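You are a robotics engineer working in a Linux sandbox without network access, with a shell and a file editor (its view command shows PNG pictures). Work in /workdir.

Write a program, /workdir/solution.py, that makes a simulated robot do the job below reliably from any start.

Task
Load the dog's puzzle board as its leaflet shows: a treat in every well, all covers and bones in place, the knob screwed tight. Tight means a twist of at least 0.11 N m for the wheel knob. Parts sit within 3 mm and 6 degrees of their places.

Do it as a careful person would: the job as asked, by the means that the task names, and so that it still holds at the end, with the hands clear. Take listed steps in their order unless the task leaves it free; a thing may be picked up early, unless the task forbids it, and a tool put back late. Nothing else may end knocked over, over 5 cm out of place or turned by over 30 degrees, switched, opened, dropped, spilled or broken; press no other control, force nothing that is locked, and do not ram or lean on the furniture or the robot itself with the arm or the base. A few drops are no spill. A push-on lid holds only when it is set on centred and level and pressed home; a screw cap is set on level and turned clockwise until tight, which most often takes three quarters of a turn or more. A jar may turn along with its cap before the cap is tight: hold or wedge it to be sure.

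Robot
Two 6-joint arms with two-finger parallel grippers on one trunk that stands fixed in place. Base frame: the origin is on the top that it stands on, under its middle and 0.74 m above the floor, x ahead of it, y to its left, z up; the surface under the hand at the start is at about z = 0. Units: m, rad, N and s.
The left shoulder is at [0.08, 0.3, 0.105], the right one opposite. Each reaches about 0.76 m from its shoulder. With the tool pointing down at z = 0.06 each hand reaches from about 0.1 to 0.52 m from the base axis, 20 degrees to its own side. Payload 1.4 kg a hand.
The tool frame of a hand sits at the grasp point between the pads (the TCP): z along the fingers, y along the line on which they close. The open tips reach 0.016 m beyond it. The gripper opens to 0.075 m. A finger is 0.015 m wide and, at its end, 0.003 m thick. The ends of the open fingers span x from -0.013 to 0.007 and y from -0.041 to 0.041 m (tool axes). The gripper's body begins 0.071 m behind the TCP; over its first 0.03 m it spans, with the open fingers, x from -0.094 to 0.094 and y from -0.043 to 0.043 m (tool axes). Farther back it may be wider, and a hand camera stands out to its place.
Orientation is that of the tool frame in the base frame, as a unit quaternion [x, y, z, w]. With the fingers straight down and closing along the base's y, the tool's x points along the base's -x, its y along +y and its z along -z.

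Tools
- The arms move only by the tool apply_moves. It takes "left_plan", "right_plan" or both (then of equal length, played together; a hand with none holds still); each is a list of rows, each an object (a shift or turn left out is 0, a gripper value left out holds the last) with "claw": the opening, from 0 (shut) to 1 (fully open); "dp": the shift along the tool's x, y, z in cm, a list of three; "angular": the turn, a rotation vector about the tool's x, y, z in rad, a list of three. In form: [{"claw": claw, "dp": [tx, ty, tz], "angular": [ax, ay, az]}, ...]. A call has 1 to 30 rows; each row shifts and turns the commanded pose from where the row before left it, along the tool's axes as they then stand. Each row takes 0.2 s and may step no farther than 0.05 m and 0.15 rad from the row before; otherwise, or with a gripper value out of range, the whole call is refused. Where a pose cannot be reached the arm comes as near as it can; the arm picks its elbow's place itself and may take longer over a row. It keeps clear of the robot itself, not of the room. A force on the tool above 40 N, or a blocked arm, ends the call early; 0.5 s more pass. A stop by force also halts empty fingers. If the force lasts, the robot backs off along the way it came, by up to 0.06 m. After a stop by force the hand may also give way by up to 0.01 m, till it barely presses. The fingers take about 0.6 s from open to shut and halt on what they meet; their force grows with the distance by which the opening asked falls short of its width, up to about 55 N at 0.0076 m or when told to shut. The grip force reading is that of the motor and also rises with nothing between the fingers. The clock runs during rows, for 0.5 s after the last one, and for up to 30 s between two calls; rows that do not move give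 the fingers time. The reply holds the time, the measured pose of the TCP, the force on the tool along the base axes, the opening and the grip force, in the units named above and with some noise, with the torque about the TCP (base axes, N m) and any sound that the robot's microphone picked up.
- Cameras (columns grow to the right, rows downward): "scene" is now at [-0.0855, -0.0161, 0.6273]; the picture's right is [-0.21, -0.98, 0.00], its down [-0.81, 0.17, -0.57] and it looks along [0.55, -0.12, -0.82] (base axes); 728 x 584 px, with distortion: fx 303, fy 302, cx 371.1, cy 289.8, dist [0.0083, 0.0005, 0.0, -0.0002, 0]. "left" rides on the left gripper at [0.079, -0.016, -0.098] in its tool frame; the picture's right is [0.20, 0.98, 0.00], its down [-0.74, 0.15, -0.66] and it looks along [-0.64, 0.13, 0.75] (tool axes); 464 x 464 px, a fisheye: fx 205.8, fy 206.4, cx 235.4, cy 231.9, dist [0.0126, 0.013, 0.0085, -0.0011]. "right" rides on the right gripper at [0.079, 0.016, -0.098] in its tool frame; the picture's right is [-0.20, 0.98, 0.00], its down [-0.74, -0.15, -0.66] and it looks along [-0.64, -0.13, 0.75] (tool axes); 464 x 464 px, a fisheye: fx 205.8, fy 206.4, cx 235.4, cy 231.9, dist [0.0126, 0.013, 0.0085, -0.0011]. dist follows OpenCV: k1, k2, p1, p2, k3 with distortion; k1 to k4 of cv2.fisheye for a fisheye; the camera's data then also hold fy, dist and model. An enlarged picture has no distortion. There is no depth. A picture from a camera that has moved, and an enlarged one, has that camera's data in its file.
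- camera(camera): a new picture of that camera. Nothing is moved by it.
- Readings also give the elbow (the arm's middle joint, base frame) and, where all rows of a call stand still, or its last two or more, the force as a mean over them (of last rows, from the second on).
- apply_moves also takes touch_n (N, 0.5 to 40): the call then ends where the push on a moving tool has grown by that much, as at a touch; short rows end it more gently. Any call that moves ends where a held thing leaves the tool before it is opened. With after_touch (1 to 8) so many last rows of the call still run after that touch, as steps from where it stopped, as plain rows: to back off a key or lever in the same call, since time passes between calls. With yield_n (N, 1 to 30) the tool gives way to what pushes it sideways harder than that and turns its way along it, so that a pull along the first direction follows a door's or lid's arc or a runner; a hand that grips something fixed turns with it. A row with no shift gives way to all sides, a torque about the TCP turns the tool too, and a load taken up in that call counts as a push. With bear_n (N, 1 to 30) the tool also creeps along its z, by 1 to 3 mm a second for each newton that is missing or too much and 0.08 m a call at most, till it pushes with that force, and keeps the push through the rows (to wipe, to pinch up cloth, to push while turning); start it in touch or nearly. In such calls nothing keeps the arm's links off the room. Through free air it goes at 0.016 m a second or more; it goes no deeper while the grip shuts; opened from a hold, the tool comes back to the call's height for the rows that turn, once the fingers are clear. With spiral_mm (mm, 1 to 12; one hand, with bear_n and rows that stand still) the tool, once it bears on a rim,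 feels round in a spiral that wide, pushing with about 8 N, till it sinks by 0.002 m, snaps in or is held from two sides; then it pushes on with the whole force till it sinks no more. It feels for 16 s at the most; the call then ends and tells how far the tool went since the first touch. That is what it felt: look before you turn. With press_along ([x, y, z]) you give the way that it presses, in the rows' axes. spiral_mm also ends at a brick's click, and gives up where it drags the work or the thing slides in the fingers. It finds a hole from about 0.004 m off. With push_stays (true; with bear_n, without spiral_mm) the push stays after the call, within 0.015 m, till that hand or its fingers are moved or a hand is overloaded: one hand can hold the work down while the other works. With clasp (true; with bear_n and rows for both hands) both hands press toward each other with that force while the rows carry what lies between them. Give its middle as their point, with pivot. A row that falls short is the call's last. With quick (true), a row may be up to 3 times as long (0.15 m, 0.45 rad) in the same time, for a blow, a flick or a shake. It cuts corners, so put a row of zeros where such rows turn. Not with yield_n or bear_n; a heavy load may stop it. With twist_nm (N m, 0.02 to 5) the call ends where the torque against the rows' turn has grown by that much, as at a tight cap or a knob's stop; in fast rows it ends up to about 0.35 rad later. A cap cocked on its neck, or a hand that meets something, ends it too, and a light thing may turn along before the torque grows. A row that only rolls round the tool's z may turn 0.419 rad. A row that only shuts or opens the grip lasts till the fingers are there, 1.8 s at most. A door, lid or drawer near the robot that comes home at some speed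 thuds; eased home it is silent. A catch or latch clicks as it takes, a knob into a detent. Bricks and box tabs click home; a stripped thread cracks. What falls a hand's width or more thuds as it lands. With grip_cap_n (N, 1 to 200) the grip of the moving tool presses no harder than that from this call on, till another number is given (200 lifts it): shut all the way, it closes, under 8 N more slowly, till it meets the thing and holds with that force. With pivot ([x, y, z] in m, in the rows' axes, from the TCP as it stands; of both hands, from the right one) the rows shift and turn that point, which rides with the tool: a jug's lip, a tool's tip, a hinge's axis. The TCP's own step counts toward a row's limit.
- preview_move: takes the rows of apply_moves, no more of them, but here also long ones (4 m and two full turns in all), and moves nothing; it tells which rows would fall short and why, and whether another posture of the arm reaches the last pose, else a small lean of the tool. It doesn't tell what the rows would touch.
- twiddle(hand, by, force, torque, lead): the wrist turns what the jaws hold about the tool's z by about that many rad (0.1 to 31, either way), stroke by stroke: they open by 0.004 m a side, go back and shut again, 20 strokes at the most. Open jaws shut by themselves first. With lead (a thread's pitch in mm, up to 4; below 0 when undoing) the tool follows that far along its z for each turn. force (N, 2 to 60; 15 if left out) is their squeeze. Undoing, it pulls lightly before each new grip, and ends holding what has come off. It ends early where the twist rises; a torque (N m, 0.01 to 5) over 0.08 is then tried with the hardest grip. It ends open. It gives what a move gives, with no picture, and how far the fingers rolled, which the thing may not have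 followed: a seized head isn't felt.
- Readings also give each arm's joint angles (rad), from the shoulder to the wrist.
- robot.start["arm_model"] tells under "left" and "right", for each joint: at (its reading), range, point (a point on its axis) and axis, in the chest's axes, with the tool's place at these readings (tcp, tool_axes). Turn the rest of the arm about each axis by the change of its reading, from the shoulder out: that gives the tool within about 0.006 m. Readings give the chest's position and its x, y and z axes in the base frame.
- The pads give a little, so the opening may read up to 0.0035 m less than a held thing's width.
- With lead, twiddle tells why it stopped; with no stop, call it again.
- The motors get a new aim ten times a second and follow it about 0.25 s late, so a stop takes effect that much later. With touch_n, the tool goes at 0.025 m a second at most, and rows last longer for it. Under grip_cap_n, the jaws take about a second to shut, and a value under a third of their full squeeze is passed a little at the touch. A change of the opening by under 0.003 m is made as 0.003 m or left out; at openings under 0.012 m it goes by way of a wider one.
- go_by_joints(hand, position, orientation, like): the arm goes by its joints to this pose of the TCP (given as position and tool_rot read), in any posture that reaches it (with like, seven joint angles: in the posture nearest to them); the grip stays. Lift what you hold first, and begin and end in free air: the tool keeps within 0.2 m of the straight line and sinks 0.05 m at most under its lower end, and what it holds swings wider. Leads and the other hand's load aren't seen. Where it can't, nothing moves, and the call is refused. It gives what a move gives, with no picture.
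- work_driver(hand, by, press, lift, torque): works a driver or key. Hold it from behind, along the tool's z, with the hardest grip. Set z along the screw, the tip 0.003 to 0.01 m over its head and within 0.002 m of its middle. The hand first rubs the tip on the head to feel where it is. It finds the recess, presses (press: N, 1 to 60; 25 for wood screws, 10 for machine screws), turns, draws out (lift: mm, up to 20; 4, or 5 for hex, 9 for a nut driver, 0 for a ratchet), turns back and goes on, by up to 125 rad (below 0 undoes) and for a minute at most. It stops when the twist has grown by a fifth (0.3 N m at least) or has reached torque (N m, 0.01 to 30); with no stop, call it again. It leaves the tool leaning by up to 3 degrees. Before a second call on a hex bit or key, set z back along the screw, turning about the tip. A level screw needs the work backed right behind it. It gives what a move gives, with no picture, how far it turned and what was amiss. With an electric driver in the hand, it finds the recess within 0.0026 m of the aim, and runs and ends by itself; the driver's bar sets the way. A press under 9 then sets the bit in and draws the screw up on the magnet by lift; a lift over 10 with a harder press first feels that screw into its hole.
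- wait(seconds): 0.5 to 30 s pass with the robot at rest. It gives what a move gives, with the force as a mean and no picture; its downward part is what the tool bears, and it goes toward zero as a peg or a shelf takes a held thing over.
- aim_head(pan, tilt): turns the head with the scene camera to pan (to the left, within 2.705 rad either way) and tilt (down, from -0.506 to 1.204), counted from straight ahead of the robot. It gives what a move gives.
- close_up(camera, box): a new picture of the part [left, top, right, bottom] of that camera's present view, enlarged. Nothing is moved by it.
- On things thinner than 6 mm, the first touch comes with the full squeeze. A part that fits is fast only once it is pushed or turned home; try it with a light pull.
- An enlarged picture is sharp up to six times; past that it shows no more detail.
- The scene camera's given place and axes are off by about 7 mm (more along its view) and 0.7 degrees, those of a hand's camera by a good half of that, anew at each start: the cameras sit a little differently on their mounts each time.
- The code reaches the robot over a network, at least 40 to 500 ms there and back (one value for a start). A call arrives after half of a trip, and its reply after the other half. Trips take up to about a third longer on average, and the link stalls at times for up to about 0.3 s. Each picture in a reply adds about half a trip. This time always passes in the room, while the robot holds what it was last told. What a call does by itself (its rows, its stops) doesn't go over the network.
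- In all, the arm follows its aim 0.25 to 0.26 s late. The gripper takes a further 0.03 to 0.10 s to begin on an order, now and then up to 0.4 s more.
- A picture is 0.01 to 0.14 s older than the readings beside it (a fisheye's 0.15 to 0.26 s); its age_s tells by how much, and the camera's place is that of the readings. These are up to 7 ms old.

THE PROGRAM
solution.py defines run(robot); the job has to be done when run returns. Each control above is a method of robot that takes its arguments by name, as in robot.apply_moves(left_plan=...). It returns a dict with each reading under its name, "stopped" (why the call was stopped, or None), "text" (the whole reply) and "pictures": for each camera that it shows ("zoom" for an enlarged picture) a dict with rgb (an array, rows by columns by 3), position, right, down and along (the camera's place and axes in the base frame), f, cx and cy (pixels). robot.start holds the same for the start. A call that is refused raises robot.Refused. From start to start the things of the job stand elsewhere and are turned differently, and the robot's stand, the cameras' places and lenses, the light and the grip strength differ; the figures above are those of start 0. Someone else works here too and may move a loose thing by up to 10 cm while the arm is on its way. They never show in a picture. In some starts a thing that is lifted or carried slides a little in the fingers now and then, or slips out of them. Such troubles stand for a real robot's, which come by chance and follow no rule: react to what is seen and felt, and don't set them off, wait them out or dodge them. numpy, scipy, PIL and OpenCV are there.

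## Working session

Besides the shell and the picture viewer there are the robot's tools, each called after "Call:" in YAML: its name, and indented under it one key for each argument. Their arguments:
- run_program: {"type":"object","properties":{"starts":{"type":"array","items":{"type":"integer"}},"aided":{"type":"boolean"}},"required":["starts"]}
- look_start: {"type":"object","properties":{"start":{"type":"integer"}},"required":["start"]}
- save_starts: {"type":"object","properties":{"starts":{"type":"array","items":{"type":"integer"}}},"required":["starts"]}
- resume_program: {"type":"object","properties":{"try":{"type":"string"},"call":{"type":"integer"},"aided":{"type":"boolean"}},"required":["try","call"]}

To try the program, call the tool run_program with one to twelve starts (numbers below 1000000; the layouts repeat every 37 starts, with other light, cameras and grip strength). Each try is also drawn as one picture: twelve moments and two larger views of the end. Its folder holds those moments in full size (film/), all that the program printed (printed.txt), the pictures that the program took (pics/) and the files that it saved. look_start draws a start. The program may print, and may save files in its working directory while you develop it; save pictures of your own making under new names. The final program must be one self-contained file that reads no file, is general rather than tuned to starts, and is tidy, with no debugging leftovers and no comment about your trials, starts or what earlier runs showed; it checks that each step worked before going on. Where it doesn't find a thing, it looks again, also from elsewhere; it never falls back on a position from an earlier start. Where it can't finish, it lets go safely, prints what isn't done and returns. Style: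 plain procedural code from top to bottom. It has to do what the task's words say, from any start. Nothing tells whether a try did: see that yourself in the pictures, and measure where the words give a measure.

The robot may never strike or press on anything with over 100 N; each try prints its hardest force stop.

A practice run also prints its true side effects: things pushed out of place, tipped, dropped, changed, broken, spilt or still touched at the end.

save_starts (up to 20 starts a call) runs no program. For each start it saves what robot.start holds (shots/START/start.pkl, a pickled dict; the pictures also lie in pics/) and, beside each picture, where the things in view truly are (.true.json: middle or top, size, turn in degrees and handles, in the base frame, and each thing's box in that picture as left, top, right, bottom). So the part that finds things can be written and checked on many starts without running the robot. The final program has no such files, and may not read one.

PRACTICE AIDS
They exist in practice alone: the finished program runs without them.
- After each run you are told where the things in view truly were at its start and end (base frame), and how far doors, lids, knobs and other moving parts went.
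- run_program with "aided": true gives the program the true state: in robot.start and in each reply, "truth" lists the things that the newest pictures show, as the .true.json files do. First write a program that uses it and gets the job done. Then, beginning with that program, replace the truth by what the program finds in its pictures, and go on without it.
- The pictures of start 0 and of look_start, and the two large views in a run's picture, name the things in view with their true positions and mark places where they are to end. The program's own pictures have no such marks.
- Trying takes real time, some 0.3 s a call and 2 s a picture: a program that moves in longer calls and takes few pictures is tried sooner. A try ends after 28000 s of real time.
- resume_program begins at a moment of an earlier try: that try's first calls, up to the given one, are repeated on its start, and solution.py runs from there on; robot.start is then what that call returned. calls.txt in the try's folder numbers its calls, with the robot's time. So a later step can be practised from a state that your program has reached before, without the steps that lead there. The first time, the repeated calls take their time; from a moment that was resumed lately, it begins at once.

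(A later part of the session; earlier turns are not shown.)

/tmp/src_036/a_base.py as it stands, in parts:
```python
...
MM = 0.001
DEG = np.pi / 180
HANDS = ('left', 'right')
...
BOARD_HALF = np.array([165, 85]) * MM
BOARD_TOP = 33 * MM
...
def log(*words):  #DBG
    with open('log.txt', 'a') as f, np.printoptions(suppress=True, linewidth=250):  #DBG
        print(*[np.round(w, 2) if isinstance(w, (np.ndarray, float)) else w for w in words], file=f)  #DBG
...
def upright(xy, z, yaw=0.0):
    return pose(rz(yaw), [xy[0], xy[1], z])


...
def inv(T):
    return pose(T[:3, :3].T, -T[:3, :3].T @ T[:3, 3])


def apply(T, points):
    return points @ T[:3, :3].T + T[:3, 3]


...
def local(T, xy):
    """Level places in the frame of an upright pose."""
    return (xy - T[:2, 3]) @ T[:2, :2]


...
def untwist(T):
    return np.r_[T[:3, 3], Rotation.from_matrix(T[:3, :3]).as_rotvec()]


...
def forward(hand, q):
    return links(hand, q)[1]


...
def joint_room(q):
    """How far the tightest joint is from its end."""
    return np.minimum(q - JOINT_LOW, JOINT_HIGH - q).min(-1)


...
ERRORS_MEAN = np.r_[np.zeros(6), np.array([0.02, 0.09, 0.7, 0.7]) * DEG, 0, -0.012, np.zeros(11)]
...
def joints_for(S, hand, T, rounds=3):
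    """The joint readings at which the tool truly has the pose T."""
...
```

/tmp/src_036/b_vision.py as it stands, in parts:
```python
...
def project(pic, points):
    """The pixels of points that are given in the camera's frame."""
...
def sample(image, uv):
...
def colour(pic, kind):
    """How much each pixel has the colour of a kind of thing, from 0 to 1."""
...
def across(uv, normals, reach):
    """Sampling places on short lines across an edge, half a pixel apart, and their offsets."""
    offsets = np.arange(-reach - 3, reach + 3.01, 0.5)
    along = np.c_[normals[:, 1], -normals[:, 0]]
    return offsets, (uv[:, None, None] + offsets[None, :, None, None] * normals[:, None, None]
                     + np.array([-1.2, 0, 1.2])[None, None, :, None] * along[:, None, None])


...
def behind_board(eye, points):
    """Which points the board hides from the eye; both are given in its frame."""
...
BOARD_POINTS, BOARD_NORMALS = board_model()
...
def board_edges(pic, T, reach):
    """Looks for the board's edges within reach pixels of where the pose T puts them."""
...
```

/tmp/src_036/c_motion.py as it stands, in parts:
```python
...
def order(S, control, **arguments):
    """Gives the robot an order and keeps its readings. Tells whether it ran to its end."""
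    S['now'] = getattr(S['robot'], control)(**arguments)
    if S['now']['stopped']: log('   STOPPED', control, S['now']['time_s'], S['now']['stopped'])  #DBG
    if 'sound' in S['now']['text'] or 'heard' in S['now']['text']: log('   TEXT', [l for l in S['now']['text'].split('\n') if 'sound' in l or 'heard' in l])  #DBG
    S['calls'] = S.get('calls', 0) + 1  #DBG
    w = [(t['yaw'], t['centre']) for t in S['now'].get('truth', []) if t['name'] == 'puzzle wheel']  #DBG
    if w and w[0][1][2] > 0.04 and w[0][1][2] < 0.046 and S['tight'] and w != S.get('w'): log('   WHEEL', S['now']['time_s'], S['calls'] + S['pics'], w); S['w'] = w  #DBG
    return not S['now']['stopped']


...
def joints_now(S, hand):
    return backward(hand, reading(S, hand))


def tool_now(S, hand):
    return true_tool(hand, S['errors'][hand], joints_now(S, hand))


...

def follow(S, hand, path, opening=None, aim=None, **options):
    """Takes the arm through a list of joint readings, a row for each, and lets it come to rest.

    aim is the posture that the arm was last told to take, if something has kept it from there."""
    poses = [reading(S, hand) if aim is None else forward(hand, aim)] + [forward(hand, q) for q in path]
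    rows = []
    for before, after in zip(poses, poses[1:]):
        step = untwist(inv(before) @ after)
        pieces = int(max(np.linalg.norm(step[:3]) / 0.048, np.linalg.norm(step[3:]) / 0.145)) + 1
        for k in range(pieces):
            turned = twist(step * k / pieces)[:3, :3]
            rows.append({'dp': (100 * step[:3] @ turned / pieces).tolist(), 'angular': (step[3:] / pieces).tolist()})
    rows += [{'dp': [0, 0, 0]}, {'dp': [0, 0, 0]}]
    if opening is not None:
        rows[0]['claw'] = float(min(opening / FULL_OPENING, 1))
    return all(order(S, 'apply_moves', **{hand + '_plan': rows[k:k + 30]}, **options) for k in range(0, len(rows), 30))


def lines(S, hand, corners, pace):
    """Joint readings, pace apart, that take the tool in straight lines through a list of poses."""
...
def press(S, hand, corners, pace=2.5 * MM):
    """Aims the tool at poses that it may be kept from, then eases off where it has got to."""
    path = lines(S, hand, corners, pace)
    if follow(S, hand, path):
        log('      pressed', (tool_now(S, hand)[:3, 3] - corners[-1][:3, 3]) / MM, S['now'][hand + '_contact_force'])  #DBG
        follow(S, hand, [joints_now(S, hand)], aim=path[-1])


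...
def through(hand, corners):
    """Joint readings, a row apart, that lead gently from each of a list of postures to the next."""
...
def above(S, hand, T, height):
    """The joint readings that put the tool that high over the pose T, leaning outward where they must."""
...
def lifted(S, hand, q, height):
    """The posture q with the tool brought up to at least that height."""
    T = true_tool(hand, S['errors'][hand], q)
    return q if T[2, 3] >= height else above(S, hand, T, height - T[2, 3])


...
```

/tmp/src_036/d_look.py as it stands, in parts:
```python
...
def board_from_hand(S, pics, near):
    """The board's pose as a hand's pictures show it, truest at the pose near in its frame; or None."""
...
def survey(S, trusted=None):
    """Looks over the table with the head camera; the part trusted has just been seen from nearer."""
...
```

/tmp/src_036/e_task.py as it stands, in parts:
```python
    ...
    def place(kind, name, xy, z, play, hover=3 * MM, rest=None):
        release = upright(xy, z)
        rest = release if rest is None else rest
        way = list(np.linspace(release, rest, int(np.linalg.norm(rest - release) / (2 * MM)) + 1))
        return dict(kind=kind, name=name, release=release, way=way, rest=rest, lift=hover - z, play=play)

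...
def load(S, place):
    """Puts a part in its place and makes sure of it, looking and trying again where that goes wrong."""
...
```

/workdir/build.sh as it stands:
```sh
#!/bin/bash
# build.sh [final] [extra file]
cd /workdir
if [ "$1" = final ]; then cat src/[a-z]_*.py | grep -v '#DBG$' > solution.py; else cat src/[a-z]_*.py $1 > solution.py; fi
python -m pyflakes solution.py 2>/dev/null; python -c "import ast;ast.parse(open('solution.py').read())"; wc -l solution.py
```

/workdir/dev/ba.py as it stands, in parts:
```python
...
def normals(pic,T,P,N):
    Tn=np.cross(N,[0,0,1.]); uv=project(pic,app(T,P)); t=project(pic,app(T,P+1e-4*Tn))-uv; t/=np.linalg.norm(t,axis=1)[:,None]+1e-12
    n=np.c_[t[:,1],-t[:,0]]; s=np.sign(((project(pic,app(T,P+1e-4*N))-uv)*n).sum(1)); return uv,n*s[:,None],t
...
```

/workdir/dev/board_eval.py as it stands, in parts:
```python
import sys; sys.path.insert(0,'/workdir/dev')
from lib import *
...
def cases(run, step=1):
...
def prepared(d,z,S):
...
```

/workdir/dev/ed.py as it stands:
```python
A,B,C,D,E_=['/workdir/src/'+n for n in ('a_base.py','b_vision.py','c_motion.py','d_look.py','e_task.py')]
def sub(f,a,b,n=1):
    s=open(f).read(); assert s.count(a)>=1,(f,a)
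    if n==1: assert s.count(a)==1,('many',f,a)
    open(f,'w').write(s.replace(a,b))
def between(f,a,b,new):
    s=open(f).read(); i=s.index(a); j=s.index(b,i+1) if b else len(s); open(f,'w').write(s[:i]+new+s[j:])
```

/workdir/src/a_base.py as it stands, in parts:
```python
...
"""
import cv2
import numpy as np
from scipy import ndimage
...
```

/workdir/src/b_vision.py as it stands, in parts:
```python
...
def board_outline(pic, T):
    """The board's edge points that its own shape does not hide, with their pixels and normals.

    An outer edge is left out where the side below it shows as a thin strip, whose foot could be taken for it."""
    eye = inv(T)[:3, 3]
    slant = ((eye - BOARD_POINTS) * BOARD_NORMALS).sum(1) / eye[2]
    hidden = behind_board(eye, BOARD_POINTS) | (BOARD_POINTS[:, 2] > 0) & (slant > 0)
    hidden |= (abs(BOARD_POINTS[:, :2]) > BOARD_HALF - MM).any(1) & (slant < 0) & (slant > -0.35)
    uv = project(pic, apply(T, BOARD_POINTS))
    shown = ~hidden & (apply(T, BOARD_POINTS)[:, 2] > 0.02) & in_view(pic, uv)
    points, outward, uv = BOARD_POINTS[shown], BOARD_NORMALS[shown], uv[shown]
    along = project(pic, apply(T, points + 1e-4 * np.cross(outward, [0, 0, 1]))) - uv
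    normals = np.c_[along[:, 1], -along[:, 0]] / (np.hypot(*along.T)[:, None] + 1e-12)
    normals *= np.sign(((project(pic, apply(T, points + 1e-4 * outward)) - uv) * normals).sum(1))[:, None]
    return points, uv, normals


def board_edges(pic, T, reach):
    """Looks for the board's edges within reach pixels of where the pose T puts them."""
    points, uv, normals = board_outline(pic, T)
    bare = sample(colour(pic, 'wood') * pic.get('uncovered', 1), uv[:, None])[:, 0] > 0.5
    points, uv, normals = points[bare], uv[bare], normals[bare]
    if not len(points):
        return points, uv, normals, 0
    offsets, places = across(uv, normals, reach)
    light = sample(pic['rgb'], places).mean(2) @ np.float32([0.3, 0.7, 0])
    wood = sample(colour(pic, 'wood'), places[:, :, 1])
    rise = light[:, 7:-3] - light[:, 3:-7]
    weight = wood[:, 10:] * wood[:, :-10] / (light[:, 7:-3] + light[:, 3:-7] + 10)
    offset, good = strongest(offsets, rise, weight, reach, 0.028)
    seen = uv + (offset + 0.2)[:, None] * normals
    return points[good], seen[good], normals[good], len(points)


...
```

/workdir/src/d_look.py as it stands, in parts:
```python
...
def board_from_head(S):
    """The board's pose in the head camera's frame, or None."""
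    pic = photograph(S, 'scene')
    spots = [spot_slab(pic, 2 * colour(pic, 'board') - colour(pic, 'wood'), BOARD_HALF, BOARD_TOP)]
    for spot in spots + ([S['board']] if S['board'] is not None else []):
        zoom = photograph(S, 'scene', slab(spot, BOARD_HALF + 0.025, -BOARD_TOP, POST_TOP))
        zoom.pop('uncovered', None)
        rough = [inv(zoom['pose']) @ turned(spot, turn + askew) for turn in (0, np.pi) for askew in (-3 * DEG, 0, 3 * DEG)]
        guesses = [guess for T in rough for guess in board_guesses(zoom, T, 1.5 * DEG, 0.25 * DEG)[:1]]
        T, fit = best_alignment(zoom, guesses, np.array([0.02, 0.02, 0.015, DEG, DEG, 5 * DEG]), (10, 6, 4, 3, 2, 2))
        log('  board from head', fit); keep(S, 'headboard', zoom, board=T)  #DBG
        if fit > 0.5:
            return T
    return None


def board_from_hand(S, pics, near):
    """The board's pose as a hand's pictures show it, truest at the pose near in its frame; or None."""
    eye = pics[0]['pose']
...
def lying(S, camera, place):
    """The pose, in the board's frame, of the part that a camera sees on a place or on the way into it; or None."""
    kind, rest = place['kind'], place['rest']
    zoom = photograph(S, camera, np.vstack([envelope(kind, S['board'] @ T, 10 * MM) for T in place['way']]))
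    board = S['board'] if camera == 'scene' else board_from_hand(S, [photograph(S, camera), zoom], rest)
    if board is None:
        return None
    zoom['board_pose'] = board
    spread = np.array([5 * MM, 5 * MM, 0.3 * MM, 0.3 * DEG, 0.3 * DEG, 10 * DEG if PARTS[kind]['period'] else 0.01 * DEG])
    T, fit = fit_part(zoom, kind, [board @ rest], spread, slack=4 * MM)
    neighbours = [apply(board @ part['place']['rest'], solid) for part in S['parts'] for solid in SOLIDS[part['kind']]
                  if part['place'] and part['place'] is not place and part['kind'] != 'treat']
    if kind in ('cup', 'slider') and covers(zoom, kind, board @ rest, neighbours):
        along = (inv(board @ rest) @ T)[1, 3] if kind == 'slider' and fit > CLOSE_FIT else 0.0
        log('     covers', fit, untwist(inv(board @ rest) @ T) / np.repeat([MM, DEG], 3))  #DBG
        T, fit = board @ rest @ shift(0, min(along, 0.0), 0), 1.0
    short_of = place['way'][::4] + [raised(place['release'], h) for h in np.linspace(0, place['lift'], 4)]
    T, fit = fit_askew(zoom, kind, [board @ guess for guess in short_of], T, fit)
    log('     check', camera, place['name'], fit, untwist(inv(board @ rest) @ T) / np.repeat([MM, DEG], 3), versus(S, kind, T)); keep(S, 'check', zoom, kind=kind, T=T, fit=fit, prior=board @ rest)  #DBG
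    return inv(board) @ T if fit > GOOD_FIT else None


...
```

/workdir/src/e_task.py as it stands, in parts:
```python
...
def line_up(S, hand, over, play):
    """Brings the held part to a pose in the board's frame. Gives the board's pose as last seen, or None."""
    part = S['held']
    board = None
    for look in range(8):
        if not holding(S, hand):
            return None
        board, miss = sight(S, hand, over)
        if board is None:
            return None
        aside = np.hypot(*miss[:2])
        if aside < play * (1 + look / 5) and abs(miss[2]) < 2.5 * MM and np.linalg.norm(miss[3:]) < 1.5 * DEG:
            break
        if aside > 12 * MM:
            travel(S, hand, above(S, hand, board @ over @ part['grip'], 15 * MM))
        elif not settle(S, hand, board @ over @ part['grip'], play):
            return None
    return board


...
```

View /workdir/pics/show.png

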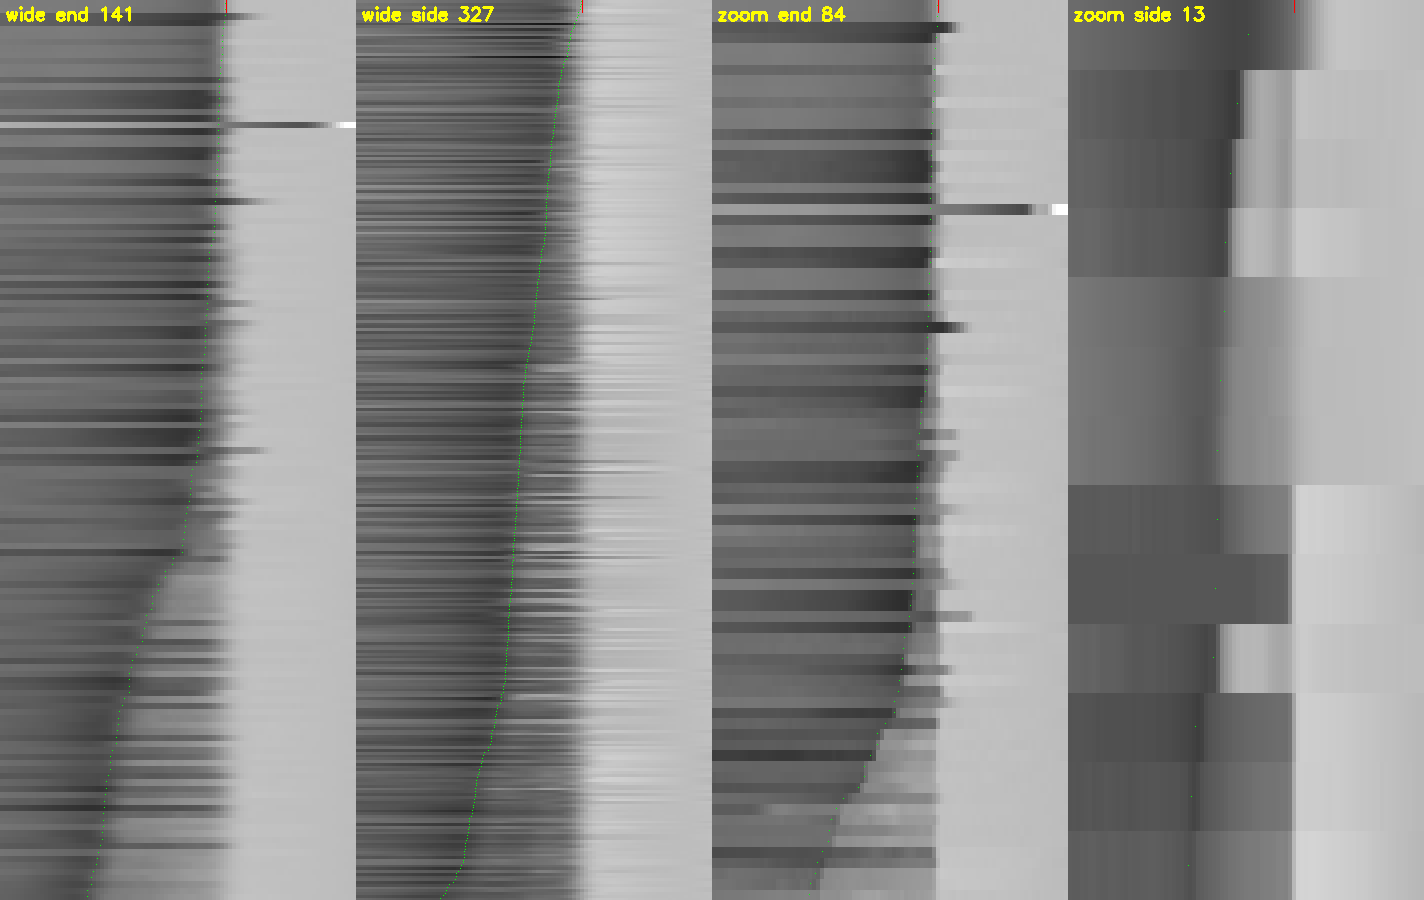

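```bash
cd /workdir && grep -n "board_outline" src/*.py dev/*.py | cut -c1-160; python - <<'EOF'
import sys; sys.path.insert(0,'dev')
from ed import *
sub(B,'''    """The board's edge points that its own shape does not hide, with their pixels and normals.

    An outer edge is left out where the side below it shows as a thin strip, whose foot could be taken for it."""
    eye = inv(T)[:3, 3]
    slant = ((eye - BOARD_POINTS) * BOARD_NORMALS).sum(1) / eye[2]
    hidden = behind_board(eye, BOARD_POINTS) | (BOARD_POINTS[:, 2] > 0) & (slant > 0)
    hidden |= (abs(BOARD_POINTS[:, :2]) > BOARD_HALF - MM).any(1) & (slant < 0) & (slant > -0.35)
''','''    """The board's edge points that its own shape does not hide, with their pixels and normals."""
    eye = inv(T)[:3, 3]
    facing = ((eye - BOARD_POINTS) * BOARD_NORMALS).sum(1) > 0
    hidden = behind_board(eye, BOARD_POINTS) | (BOARD_POINTS[:, 2] > 0) & facing
''')
sub(B,'''    """Looks for the board's edges within reach pixels of where the pose T puts them."""
''','''    """Looks for the board's edges within reach pixels of where the pose T puts them.

    Where a side of the board shows as a thin strip its top and its foot look alike, so they are sought as a pair."""
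''')
sub(B,'''    offsets, places = across(uv, normals, reach)
    light = sample(pic['rgb'], places).mean(2) @ np.float32([0.3, 0.7, 0])
    wood = sample(colour(pic, 'wood'), places[:, :, 1])
''','''    eye = inv(T)[:3, 3]
    overhang = (eye[:2] * np.sign(points[:, :2]) - BOARD_HALF) / eye[2]
    thin = ((abs(points[:, :2]) > BOARD_HALF - MM) & (overhang > 0) & (overhang < 0.35)).any(1)
    strip = thin * ((project(pic, apply(T, points - [0, 0, BOARD_TOP])) - uv) * normals).sum(1)
    offsets, places = across(uv, normals, reach)
    pair = np.concatenate([places, across(uv + strip[:, None] * normals, normals, reach)[1]], 2)
    light = sample(pic['rgb'], pair).mean(2) @ np.float32([0.3, 0.7, 0])
    wood = sample(colour(pic, 'wood'), places[:, :, 1])
''')
EOF
cat > dev/board_cmp.py <<'EOF'
import sys; sys.path.insert(0,'/workdir/dev')
from board_eval import *
import lib
rows=[]
for run in sys.argv[2:]:
    for d,z,S in cases(run):
        T0=d['board']; eye=inv(T0)[:3,3]
        over=(abs(eye[:2])-BOARD_HALF)/eye[2]
        if not ((over>-0.03)&(over<0.37)).any(): continue
        pics=prepared(d,z,S); S=dict(S,parts=[]); B=S['board']
        near_=upright(local(B,z['T'][:2,3]),0)
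        got=board_from_hand(S,pics,near_)
        if got is None: print('none',run,d['n']); continue
        T=inv(d['pose'])@got
        f=[board_edges(p,T,2) for p in pics]
        part=inv(d['pose'])@z['T']
        rows.append(dict(run=run,n=d['n'],kind=z.get('kind'),tag=z['tag'],over=over,share=sum(len(x[0]) for x in f)/sum(x[3] for x in f),
            change=untwist(inv(T0@near_)@T@near_)/np.repeat([MM,DEG],3),old=(inv(T0)@part)[:3,3]/MM,new=(inv(T)@part)[:3,3]/MM))
pickle.dump(rows,open(sys.argv[1],'wb'))
EOF
(python dev/board_cmp.py /tmp/cmp_a.pkl $(ls -d runs/034_* runs/035_* runs/040_*| sed 's/runs.//') &
python dev/board_cmp.py /tmp/cmp_b.pkl $(ls -d runs/032_* | sed 's/runs.//'); wait)
python - <<'EOF'
import pickle,numpy as np
np.set_printoptions(precision=2,suppress=True,linewidth=200)
R=pickle.load(open('/tmp/cmp_a.pkl','rb'))+pickle.load(open('/tmp/cmp_b.pkl','rb'))
print(len(R))
for kind in ('treat','wheel','knob','cup','slider','bone'):
    r=[x for x in R if x['kind']==kind]
    if r: c=np.array([x['change'] for x in r]); print(kind,len(r),'rms',np.sqrt((c**2).mean(0)),'max',abs(c).max(0),'share',np.min([x['share'] for x in r]).round(2))
for x in R:
    if np.hypot(*x['change'][:2])>0.7: print(x['run'],x['n'],x['kind'],x['tag'],x['over'],round(x['share'],2),x['change'][:3],'old',x['old'],'new',x['new'])
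EOF
```

```text
src/b_vision.py:248:def board_outline(pic, T):
src/b_vision.py:267:    points, uv, normals = board_outline(pic, T)
src/b_vision.py:284:    points, _, normals = board_outline(pic, T)
dev/final_033.py:547:def board_outline(pic, T):
dev/final_033.py:566:    points, uv, normals = board_outline(pic, T)
dev/final_033.py:583:    points, _, normals = board_outline(pic, T)
dev/final_036.py:550:def board_outline(pic, T):
dev/final_036.py:569:    points, uv, normals = board_outline(pic, T)
dev/final_036.py:586:    points, _, normals = board_outline(pic, T)
dev/flip_view.py:10:        T=d['board']; pts,uv,n=board_outline(p,T)
dev/lib.py:27:    if T is not None: dots(im,board_outline(pic,T)[1],(0,255,255)); dots(im,board_edges(pic,T,2)[1],(255,0,0))
690
treat 231 rms [0.09 0.04 0.07 0.03 0.05 0.03] max [0.56 0.42 0.27 0.18 0.36 0.16] share 0.78
wheel 93 rms [2.43 0.26 0.07 0.08 0.07 0.07] max [11.47  0.87  0.22  0.28  0.21  0.21] share 0.84
knob 46 rms [0.16 0.16 0.05 0.04 0.03 0.04] max [0.63 0.85 0.16 0.21 0.08 0.15] share 0.87
cup 85 rms [0.05 0.15 0.12 0.06 0.03 0.05] max [0.18 0.66 0.46 0.22 0.14 0.12] share 0.72
slider 168 rms [0.09 0.1  0.12 0.05 0.03 0.05] max [0.9  0.83 0.89 0.29 0.08 0.17] share 0.77
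bone 46 rms [0.11 0.12 0.18 0.12 0.03 0.07] max [0.41 0.55 0.43 0.37 0.09 0.21] share 0.83
034_start61 159 wheel held [ 0.02 -0.4 ] 0.93 [7.46 0.01 0.1 ] old [-84.7    0.21  36.88] new [-92.03   0.23  36.77]
034_start62 235 slider held [0.16 0.7 ] 0.85 [-0.9   0.83 -0.89] old [125.84 -24.88  -6.8 ] new [126.74 -25.74  -5.91]
034_start63 151 wheel held [ 0.02 -0.37] 0.95 [ 1.77  0.09 -0.1 ] old [-89.46  -2.8   52.  ] new [-91.4   -3.06  52.1 ]
034_start64 204 knob check [-0.16  0.27] 0.92 [ 0.1  -0.85 -0.16] old [-91.95  -0.3   23.15] new [-92.03   0.63  23.3 ]
034_start68 165 wheel held [-1.3   0.17] 0.97 [ 0.19 -0.71 -0.13] old [-91.73  -0.57  19.29] new [-91.96   0.11  19.42]
034_start68 167 wheel held [-1.36  0.19] 0.97 [ 0.18 -0.73 -0.12] old [-92.17  -0.72  16.98] new [-92.39  -0.02  17.1 ]
034_start68 169 wheel held [-1.4   0.21] 0.97 [ 0.24 -0.87 -0.13] old [-92.16  -0.77  16.98] new [-92.44   0.07  17.11]
034_start68 171 wheel held [-1.44  0.21] 0.97 [ 0.21 -0.78 -0.11] old [-91.82  -0.65  16.99] new [-92.08   0.09  17.1 ]
040_start33 153 wheel held [ 0.   -0.42] 0.94 [ 1.18  0.06 -0.08] old [-86.37  -1.19  51.  ] new [-87.67  -1.35  51.08]
040_start33 155 wheel held [-0.01 -0.46] 0.91 [9.34 0.15 0.04] old [-84.42  -0.01  37.63] new [-93.81  -0.29  37.59]
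040_start33 157 wheel held [ 0.09 -0.46] 0.97 [0.77 0.19 0.04] old [-100.69   -0.91   36.38] new [-101.52   -1.27   36.33]
040_start33 159 wheel held [-0.01 -0.46] 0.92 [9.11 0.12 0.04] old [-85.06   0.31  36.92] new [-94.18   0.09  36.88]
040_start33 161 wheel held [ 0.08 -0.47] 0.95 [0.85 0.14 0.03] old [-99.96  -0.23  37.48] new [-100.88   -0.51   37.44]
040_start33 163 wheel held [ 0.03 -0.47] 0.95 [ 0.89  0.13 -0.  ] old [-92.51   0.32  35.56] new [-93.46   0.07  35.56]
040_start33 165 wheel held [-0.02 -0.51] 0.93 [9.41 0.18 0.03] old [-83.45   0.36  16.92] new [-92.88   0.13  16.88]
040_start33 167 wheel held [-0.02 -0.52] 0.96 [11.47  0.25  0.04] old [-81.2    0.54  16.82] new [-92.7    0.21  16.78]
040_start33 169 wheel held [-0.   -0.61] 0.93 [ 9.63 -0.01 -0.  ] old [-83.24  -0.1    0.21] new [-92.87  -0.1    0.21]
032_start43 147 None handboard [ 0.04 -0.37] 0.88 [ 1.01  0.15 -0.07] old [-90.74  37.71 -14.55] new [-91.73  37.55 -14.48]
032_start43 149 None handboard [ 0.06 -0.41] 0.84 [ 0.95  0.18 -0.13] old [-90.3   37.57 -14.8 ] new [-91.23  37.39 -14.67]
032_start43 151 None handboard [ 0.06 -0.41] 0.89 [ 0.97  0.18 -0.21] old [-91.03  38.51 -14.78] new [-91.98  38.35 -14.57]
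032_start43 153 None handboard [ 0.05 -0.41] 0.91 [ 1.03  0.2  -0.22] old [-90.47  38.37 -14.61] new [-91.48  38.19 -14.39]
032_start43 243 None handboard [-0.2  0.1] 0.98 [ 0.15 -1.04 -0.3 ] old [-91.62  37.65 -14.79] new [-91.75  38.65 -14.5 ]
```

```bash
cd /workdir && python - <<'EOF'
import sys; sys.path.insert(0,'dev')
from ed import *
sub(C,'''    S['calls'] = S.get('calls', 0) + 1  #DBG
''','''    if 'out of reach' in S['now']['text']: log('   SHORT', S['now']['time_s'], len(arguments.get('left_plan', arguments.get('right_plan', []))), [l for l in S['now']['text'].split('\\n') if 'out of reach' in l])  #DBG
    S['calls'] = S.get('calls', 0) + 1  #DBG
''')
sub(C,'''def follow(S, hand, path, opening=None, aim=None, **options):''','''def unjam(S, hand):
    """Takes the arm a little up by its joints: with one of them pushed past its end it follows no rows."""
    T = forward(hand, above(S, hand, tool_now(S, hand), 5 * MM))
    log('   UNJAM', hand, joints_now(S, hand))  #DBG
    with suppress(S['robot'].Refused):
        order(S, 'go_by_joints', hand=hand, position=T[:3, 3].tolist(), like=list(S['now'][hand + '_joint angles']),
              orientation=Rotation.from_matrix(T[:3, :3]).as_quat().tolist())


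def follow(S, hand, path, opening=None, aim=None, **options):''')
sub(C,'''    return all(order(S, 'apply_moves', **{hand + '_plan': rows[k:k + 30]}, **options) for k in range(0, len(rows), 30))
''','''    for k in range(0, len(rows), 30):
        ran = order(S, 'apply_moves', **{hand + '_plan': rows[k:k + 30]}, **options)
        if not ran or 'out of reach' in S['now']['text']:
            if joint_room(joints_now(S, hand)) < 0:
                unjam(S, hand)
                return False
            return ran
    return True
''')
sub(C,'''    """Aims the tool at poses that it may be kept from, then eases off where it has got to."""
    path = lines(S, hand, corners, pace)
    if follow(S, hand, path):
''','''    """Aims the tool at poses that it may be kept from, if the joints allow them, then eases off where it has got to."""
    path = lines(S, hand, corners, pace)
    if min(joint_room(joints_for(S, hand, T)) for T in corners) < -0.01: log('   NO PRESS', [joint_room(joints_for(S, hand, T)) for T in corners])  #DBG
    if all(joint_room(joints_for(S, hand, T)) > -0.01 for T in corners) and follow(S, hand, path):
''')
sub(A,'''import cv2
import numpy''','''from contextlib import suppress

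import cv2
import numpy''')
sub(E_,'''    board = None
    for look in range(8):
''','''    for look in range(8):
''')
sub(E_,'''            return None
    return board


def sink(''','''            return None
    return board if aside < 3 * MM else None


def sink(''')
sub(E_,'''        if board is None:
            survey(S)
        elif kind == 'treat':''','''        if board is None:
            log('   NO LINE-UP', place['name'])  #DBG
            S['shunned'][hand].append(tool_now(S, hand))
            survey(S)
        elif kind == 'treat':''')
EOF
grep -n "def above" -A12 src/c_motion.py | head -20; grep -n "twist_nm" src/*.py
```

```text
240:def above(S, hand, T, height):
241-    """The joint readings that put the tool that high over the pose T, leaning outward where they must."""
242-    T = raised(T, height)
243-    outward = np.arctan2(*(T[1::-1, 3] - FOOT[hand][1::-1]))
244-    postures = []
245-    for lean in np.arange(0, 40, 3) * DEG:
246-        R = rz(outward) @ ry(-lean) @ rz(-outward) @ T[:3, :3]
247-        postures.append(joints_for(S, hand, pose(R, T[:3, 3])))
248-        if joint_room(postures[-1]) > 0.03:
249-            break
250-    return np.clip(max(postures, key=joint_room), JOINT_LOW + 0.02, JOINT_HIGH - 0.02)
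251-
252-
src/e_task.py:503:        ran = follow(S, hand, steps, aim=aim, twist_nm=TIGHT if limit is None else 3 * TIGHT)
```

```bash
cd /workdir && cat > dev/exp11.py <<'EOF'


def run(robot):
    S = dict(robot=robot, now=robot.start, errors={hand: ERRORS_MEAN.copy() for hand in HANDS}, tight=False, pics=0)
    hand = 'left'
    def say(tag):
        print(tag, S['now']['time_s'], S['now']['stopped'], joints_now(S, hand).round(3), S['now']['left_position'], S['now']['left_grip_width'], [k for k in S['now'] if 'reach' in k or 'short' in k])
    say('start')
    for _ in range(2):
        q = joints_now(S, hand)
        print(follow(S, hand, through(hand, [q, lifted(S, hand, q, 0.14)])))
        say('after lift')
EOF
./build.sh dev/exp11.py
```

```text
2328 solution.py
```

Call:
resume_program:
  try: "036_start33"
  call: 360

```text
start 33: the program ran to its end; ended at 518 s after 3 calls; force stops 0; side effects: dp wheel is still touched; picture: runs/041_start33/film.png
truly, at the start (base frame, m): puzzle board middle [0.385, 0.073, 0.033], turned -89.0 degrees; dog treat middle [0.292, 0.34, 0.01], turned -74.0 degrees; dog treat middle [0.33, 0.38, 0.01], turned -51.0 degrees; dog treat middle [0.315, 0.432, 0.01], turned -28.0 degrees; dog treat middle [0.261, 0.445, 0.01], turned -5.0 degrees; dog treat middle [0.223, 0.405, 0.01], turned 18.0 degrees; dog treat middle [0.239, 0.353, 0.01], turned 41.0 degrees; dog treat middle [0.277, 0.392, 0.01], turned 64.0 degrees; puzzle wheel middle [0.549, -0.327, 0.011], turned 3.0 degrees; hiding cup middle [0.547, 0.272, 0.021], turned 78.0 degrees; hiding cup middle [0.319, -0.214, 0.021], turned -106.0 degrees; puzzle slider middle [0.29, -0.327, 0.014], turned 97.0 degrees; locking bone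 middle [0.177, -0.198, 0.011], turned 101.0 degrees; puzzle slider middle [0.204, -0.077, 0.014], turned -129.0 degrees; locking bone middle [0.172, -0.296, 0.011], turned 59.0 degrees; wheel knob middle [0.524, -0.067, 0.011], turned -1.0 degrees
truly, at the end (base frame, m): puzzle board middle [0.385, 0.073, 0.033], turned -89.0 degrees; dog treat middle [0.364, 0.132, 0.025], turned -73.0 degrees; dog treat middle [0.42, 0.164, 0.025], turned -41.0 degrees; dog treat middle [0.412, -0.05, 0.018], turned -100.0 degrees; dog treat middle [0.411, 0.006, 0.018], turned -66.0 degrees; dog treat middle [0.341, 0.063, 0.018], turned 17.0 degrees; dog treat middle [0.363, 0.197, 0.025], turned 41.0 degrees; dog treat middle [0.427, 0.065, 0.018], turned 134.0 degrees; puzzle wheel middle [0.407, 0.183, 0.126], turned -94.0 degrees; hiding cup middle [0.547, 0.272, 0.021], turned 78.0 degrees; hiding cup middle [0.319, -0.214, 0.021], turned -106.0 degrees; puzzle slider middle [0.29, -0.327, 0.014], turned 97.0 degrees; locking bone middle [0.177, -0.198, 0.011], turned 101.0 degrees; puzzle slider middle [0.204, -0.077, 0.014], turned -129.0 degrees; locking bone middle [0.172, -0.296, 0.011], turned 59.0 degrees; wheel knob middle [0.524, -0.067, 0.011], turned -1.0 degrees
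start 514.1 None [-0.622  0.73   1.2    1.586 -0.525  0.819] [0.4049, 0.1896, 0.095] 0.0272 ['left hand out of reach, approached as far as the arm can']
False
after lift 516.1 None [-0.63   0.659  1.29   1.485 -0.545  0.802] [0.405, 0.1885, 0.0964] 0.0272 []
True
after lift 517.6 None [-0.642  0.528  1.31   1.456 -0.582  0.768] [0.4056, 0.1875, 0.137] 0.0272 []
```

```bash
cd /workdir && cp dev/final_036.py solution.py && cat dev/final_view.py | head -40; python dev/final_view.py "036*"; cat dev/events.sh
```

```text
import sys,glob,os,cv2,numpy as np
pat=sys.argv[1]; tiles=[]
for r in sorted(glob.glob(f'/workdir/runs/{pat}')):
    calls=[(int(l.split()[0]),float(l.split()[1])) for l in open(r+'/calls.txt') if l.split()[3] in ('camera','close_up')]
    files=sorted((f for f in glob.glob(r+'/pics/*.png') if not os.path.basename(f).startswith('000')),key=lambda f:int(os.path.basename(f).split('_')[0]))
    kinds=[f.split('_')[-1][:-4] for f in files]
    best=None; surveys=[]
    for k in range(len(files)-2):
        if kinds[k:k+3]==['scene','zoom','scene']:
            im=cv2.imread(files[k+1]); h,w=im.shape[:2]
            hsv=cv2.cvtColor(im[h//5:-h//5,w//8:-w//8],cv2.COLOR_BGR2HSV); g=((hsv[...,0]>45)&(hsv[...,0]<85)&(hsv[...,1]>110)).mean()
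            n,t=calls[min(k,len(calls)-1)]
            surveys.append(f'{t:.0f}'+('w' if g>=0.025 else ''))
            if g<0.025: best=(t,im)
    print(r[-7:],len(files)==len(calls),'surveys at',' '.join(surveys))
    t=cv2.resize(best[1],(480,385),interpolation=cv2.INTER_AREA); cv2.putText(t,r[-7:]+f' {best[0]:.0f} s',(5,20),0,0.6,(255,255,255),2); tiles.append(t)
while len(tiles)%4: tiles.append(tiles[0]*0)
cv2.imwrite('/workdir/pics/treats.png',np.vstack([np.hstack(tiles[i:i+4]) for i in range(0,len(tiles),4)]))
art1017 True surveys at 10 11 158 161 355 392 886w 1142w
art2048 True surveys at 10 12 162 165 376 420 1214w
art3141 True surveys at 10 12 155 158 375 1249w
start32 True surveys at 10 12 164 166 340 443 1190w
start33 True surveys at 10 11 148 152 373 560w
start34 True surveys at 12 14 178 182 241 489 1499w
start35 True surveys at 9 10 160 162 333 1006w
start36 True surveys at 12 14 203 207 504 1309w 1425w 1529w 1572w
art4096 True surveys at 9 10 142 145 330 476w 1048w 1082w 1121w
art5003 True surveys at 10 11 156 160 365 1033w
art7777 True surveys at 10 12 163 166 240 494 552 1223w
art9001 True surveys at 9 10 140 142 282 297 402 1131w
#!/bin/bash
# events.sh run
for d in /workdir/runs/$1_start*; do echo "== ${d##*/}: $(awk '/ time [0-9.]* call/{sub(/ time.*/,""); name=$0; n[name]++; if(n[name]==2) printf "%s", ""} /LOST|MOVED|STUCK|NOT SEATED|BLOCKED|NO GRIP|STOPPED|UNFINISHED|TEXT/{s=$0; gsub(/ +/," ",s); printf "\n   %s:%s", name, substr(s,1,'${2:-110}')} END{printf "\n   rounds:"; for(k in n) if(n[k]>1 && k!="audit") printf " %s x%d", k, n[k]}' $d/log.txt | uniq -c | sed 's/^ *1 //' )"; done
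```

View /workdir/pics/treats.png

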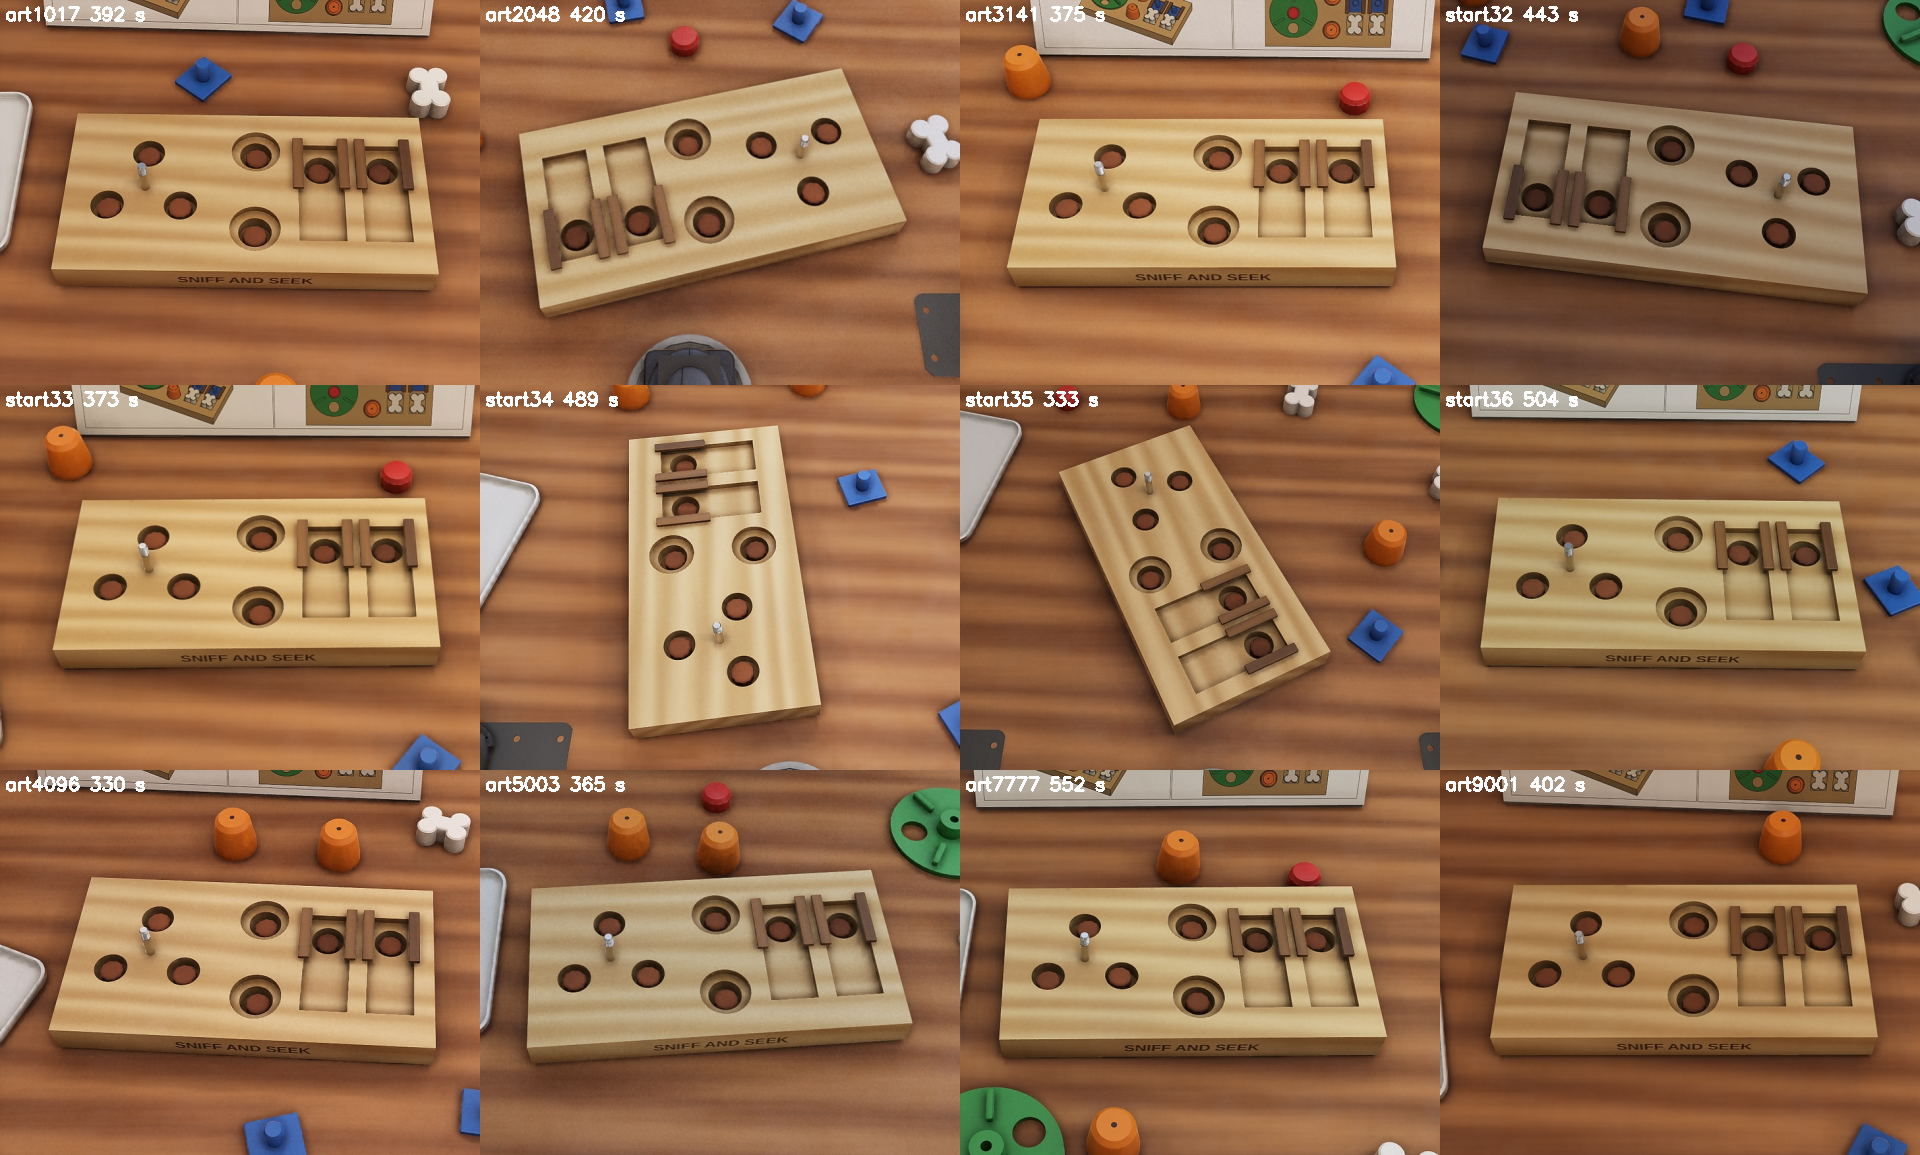

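```bash
cd /workdir && ./build.sh
```

```text
2316 solution.py
```

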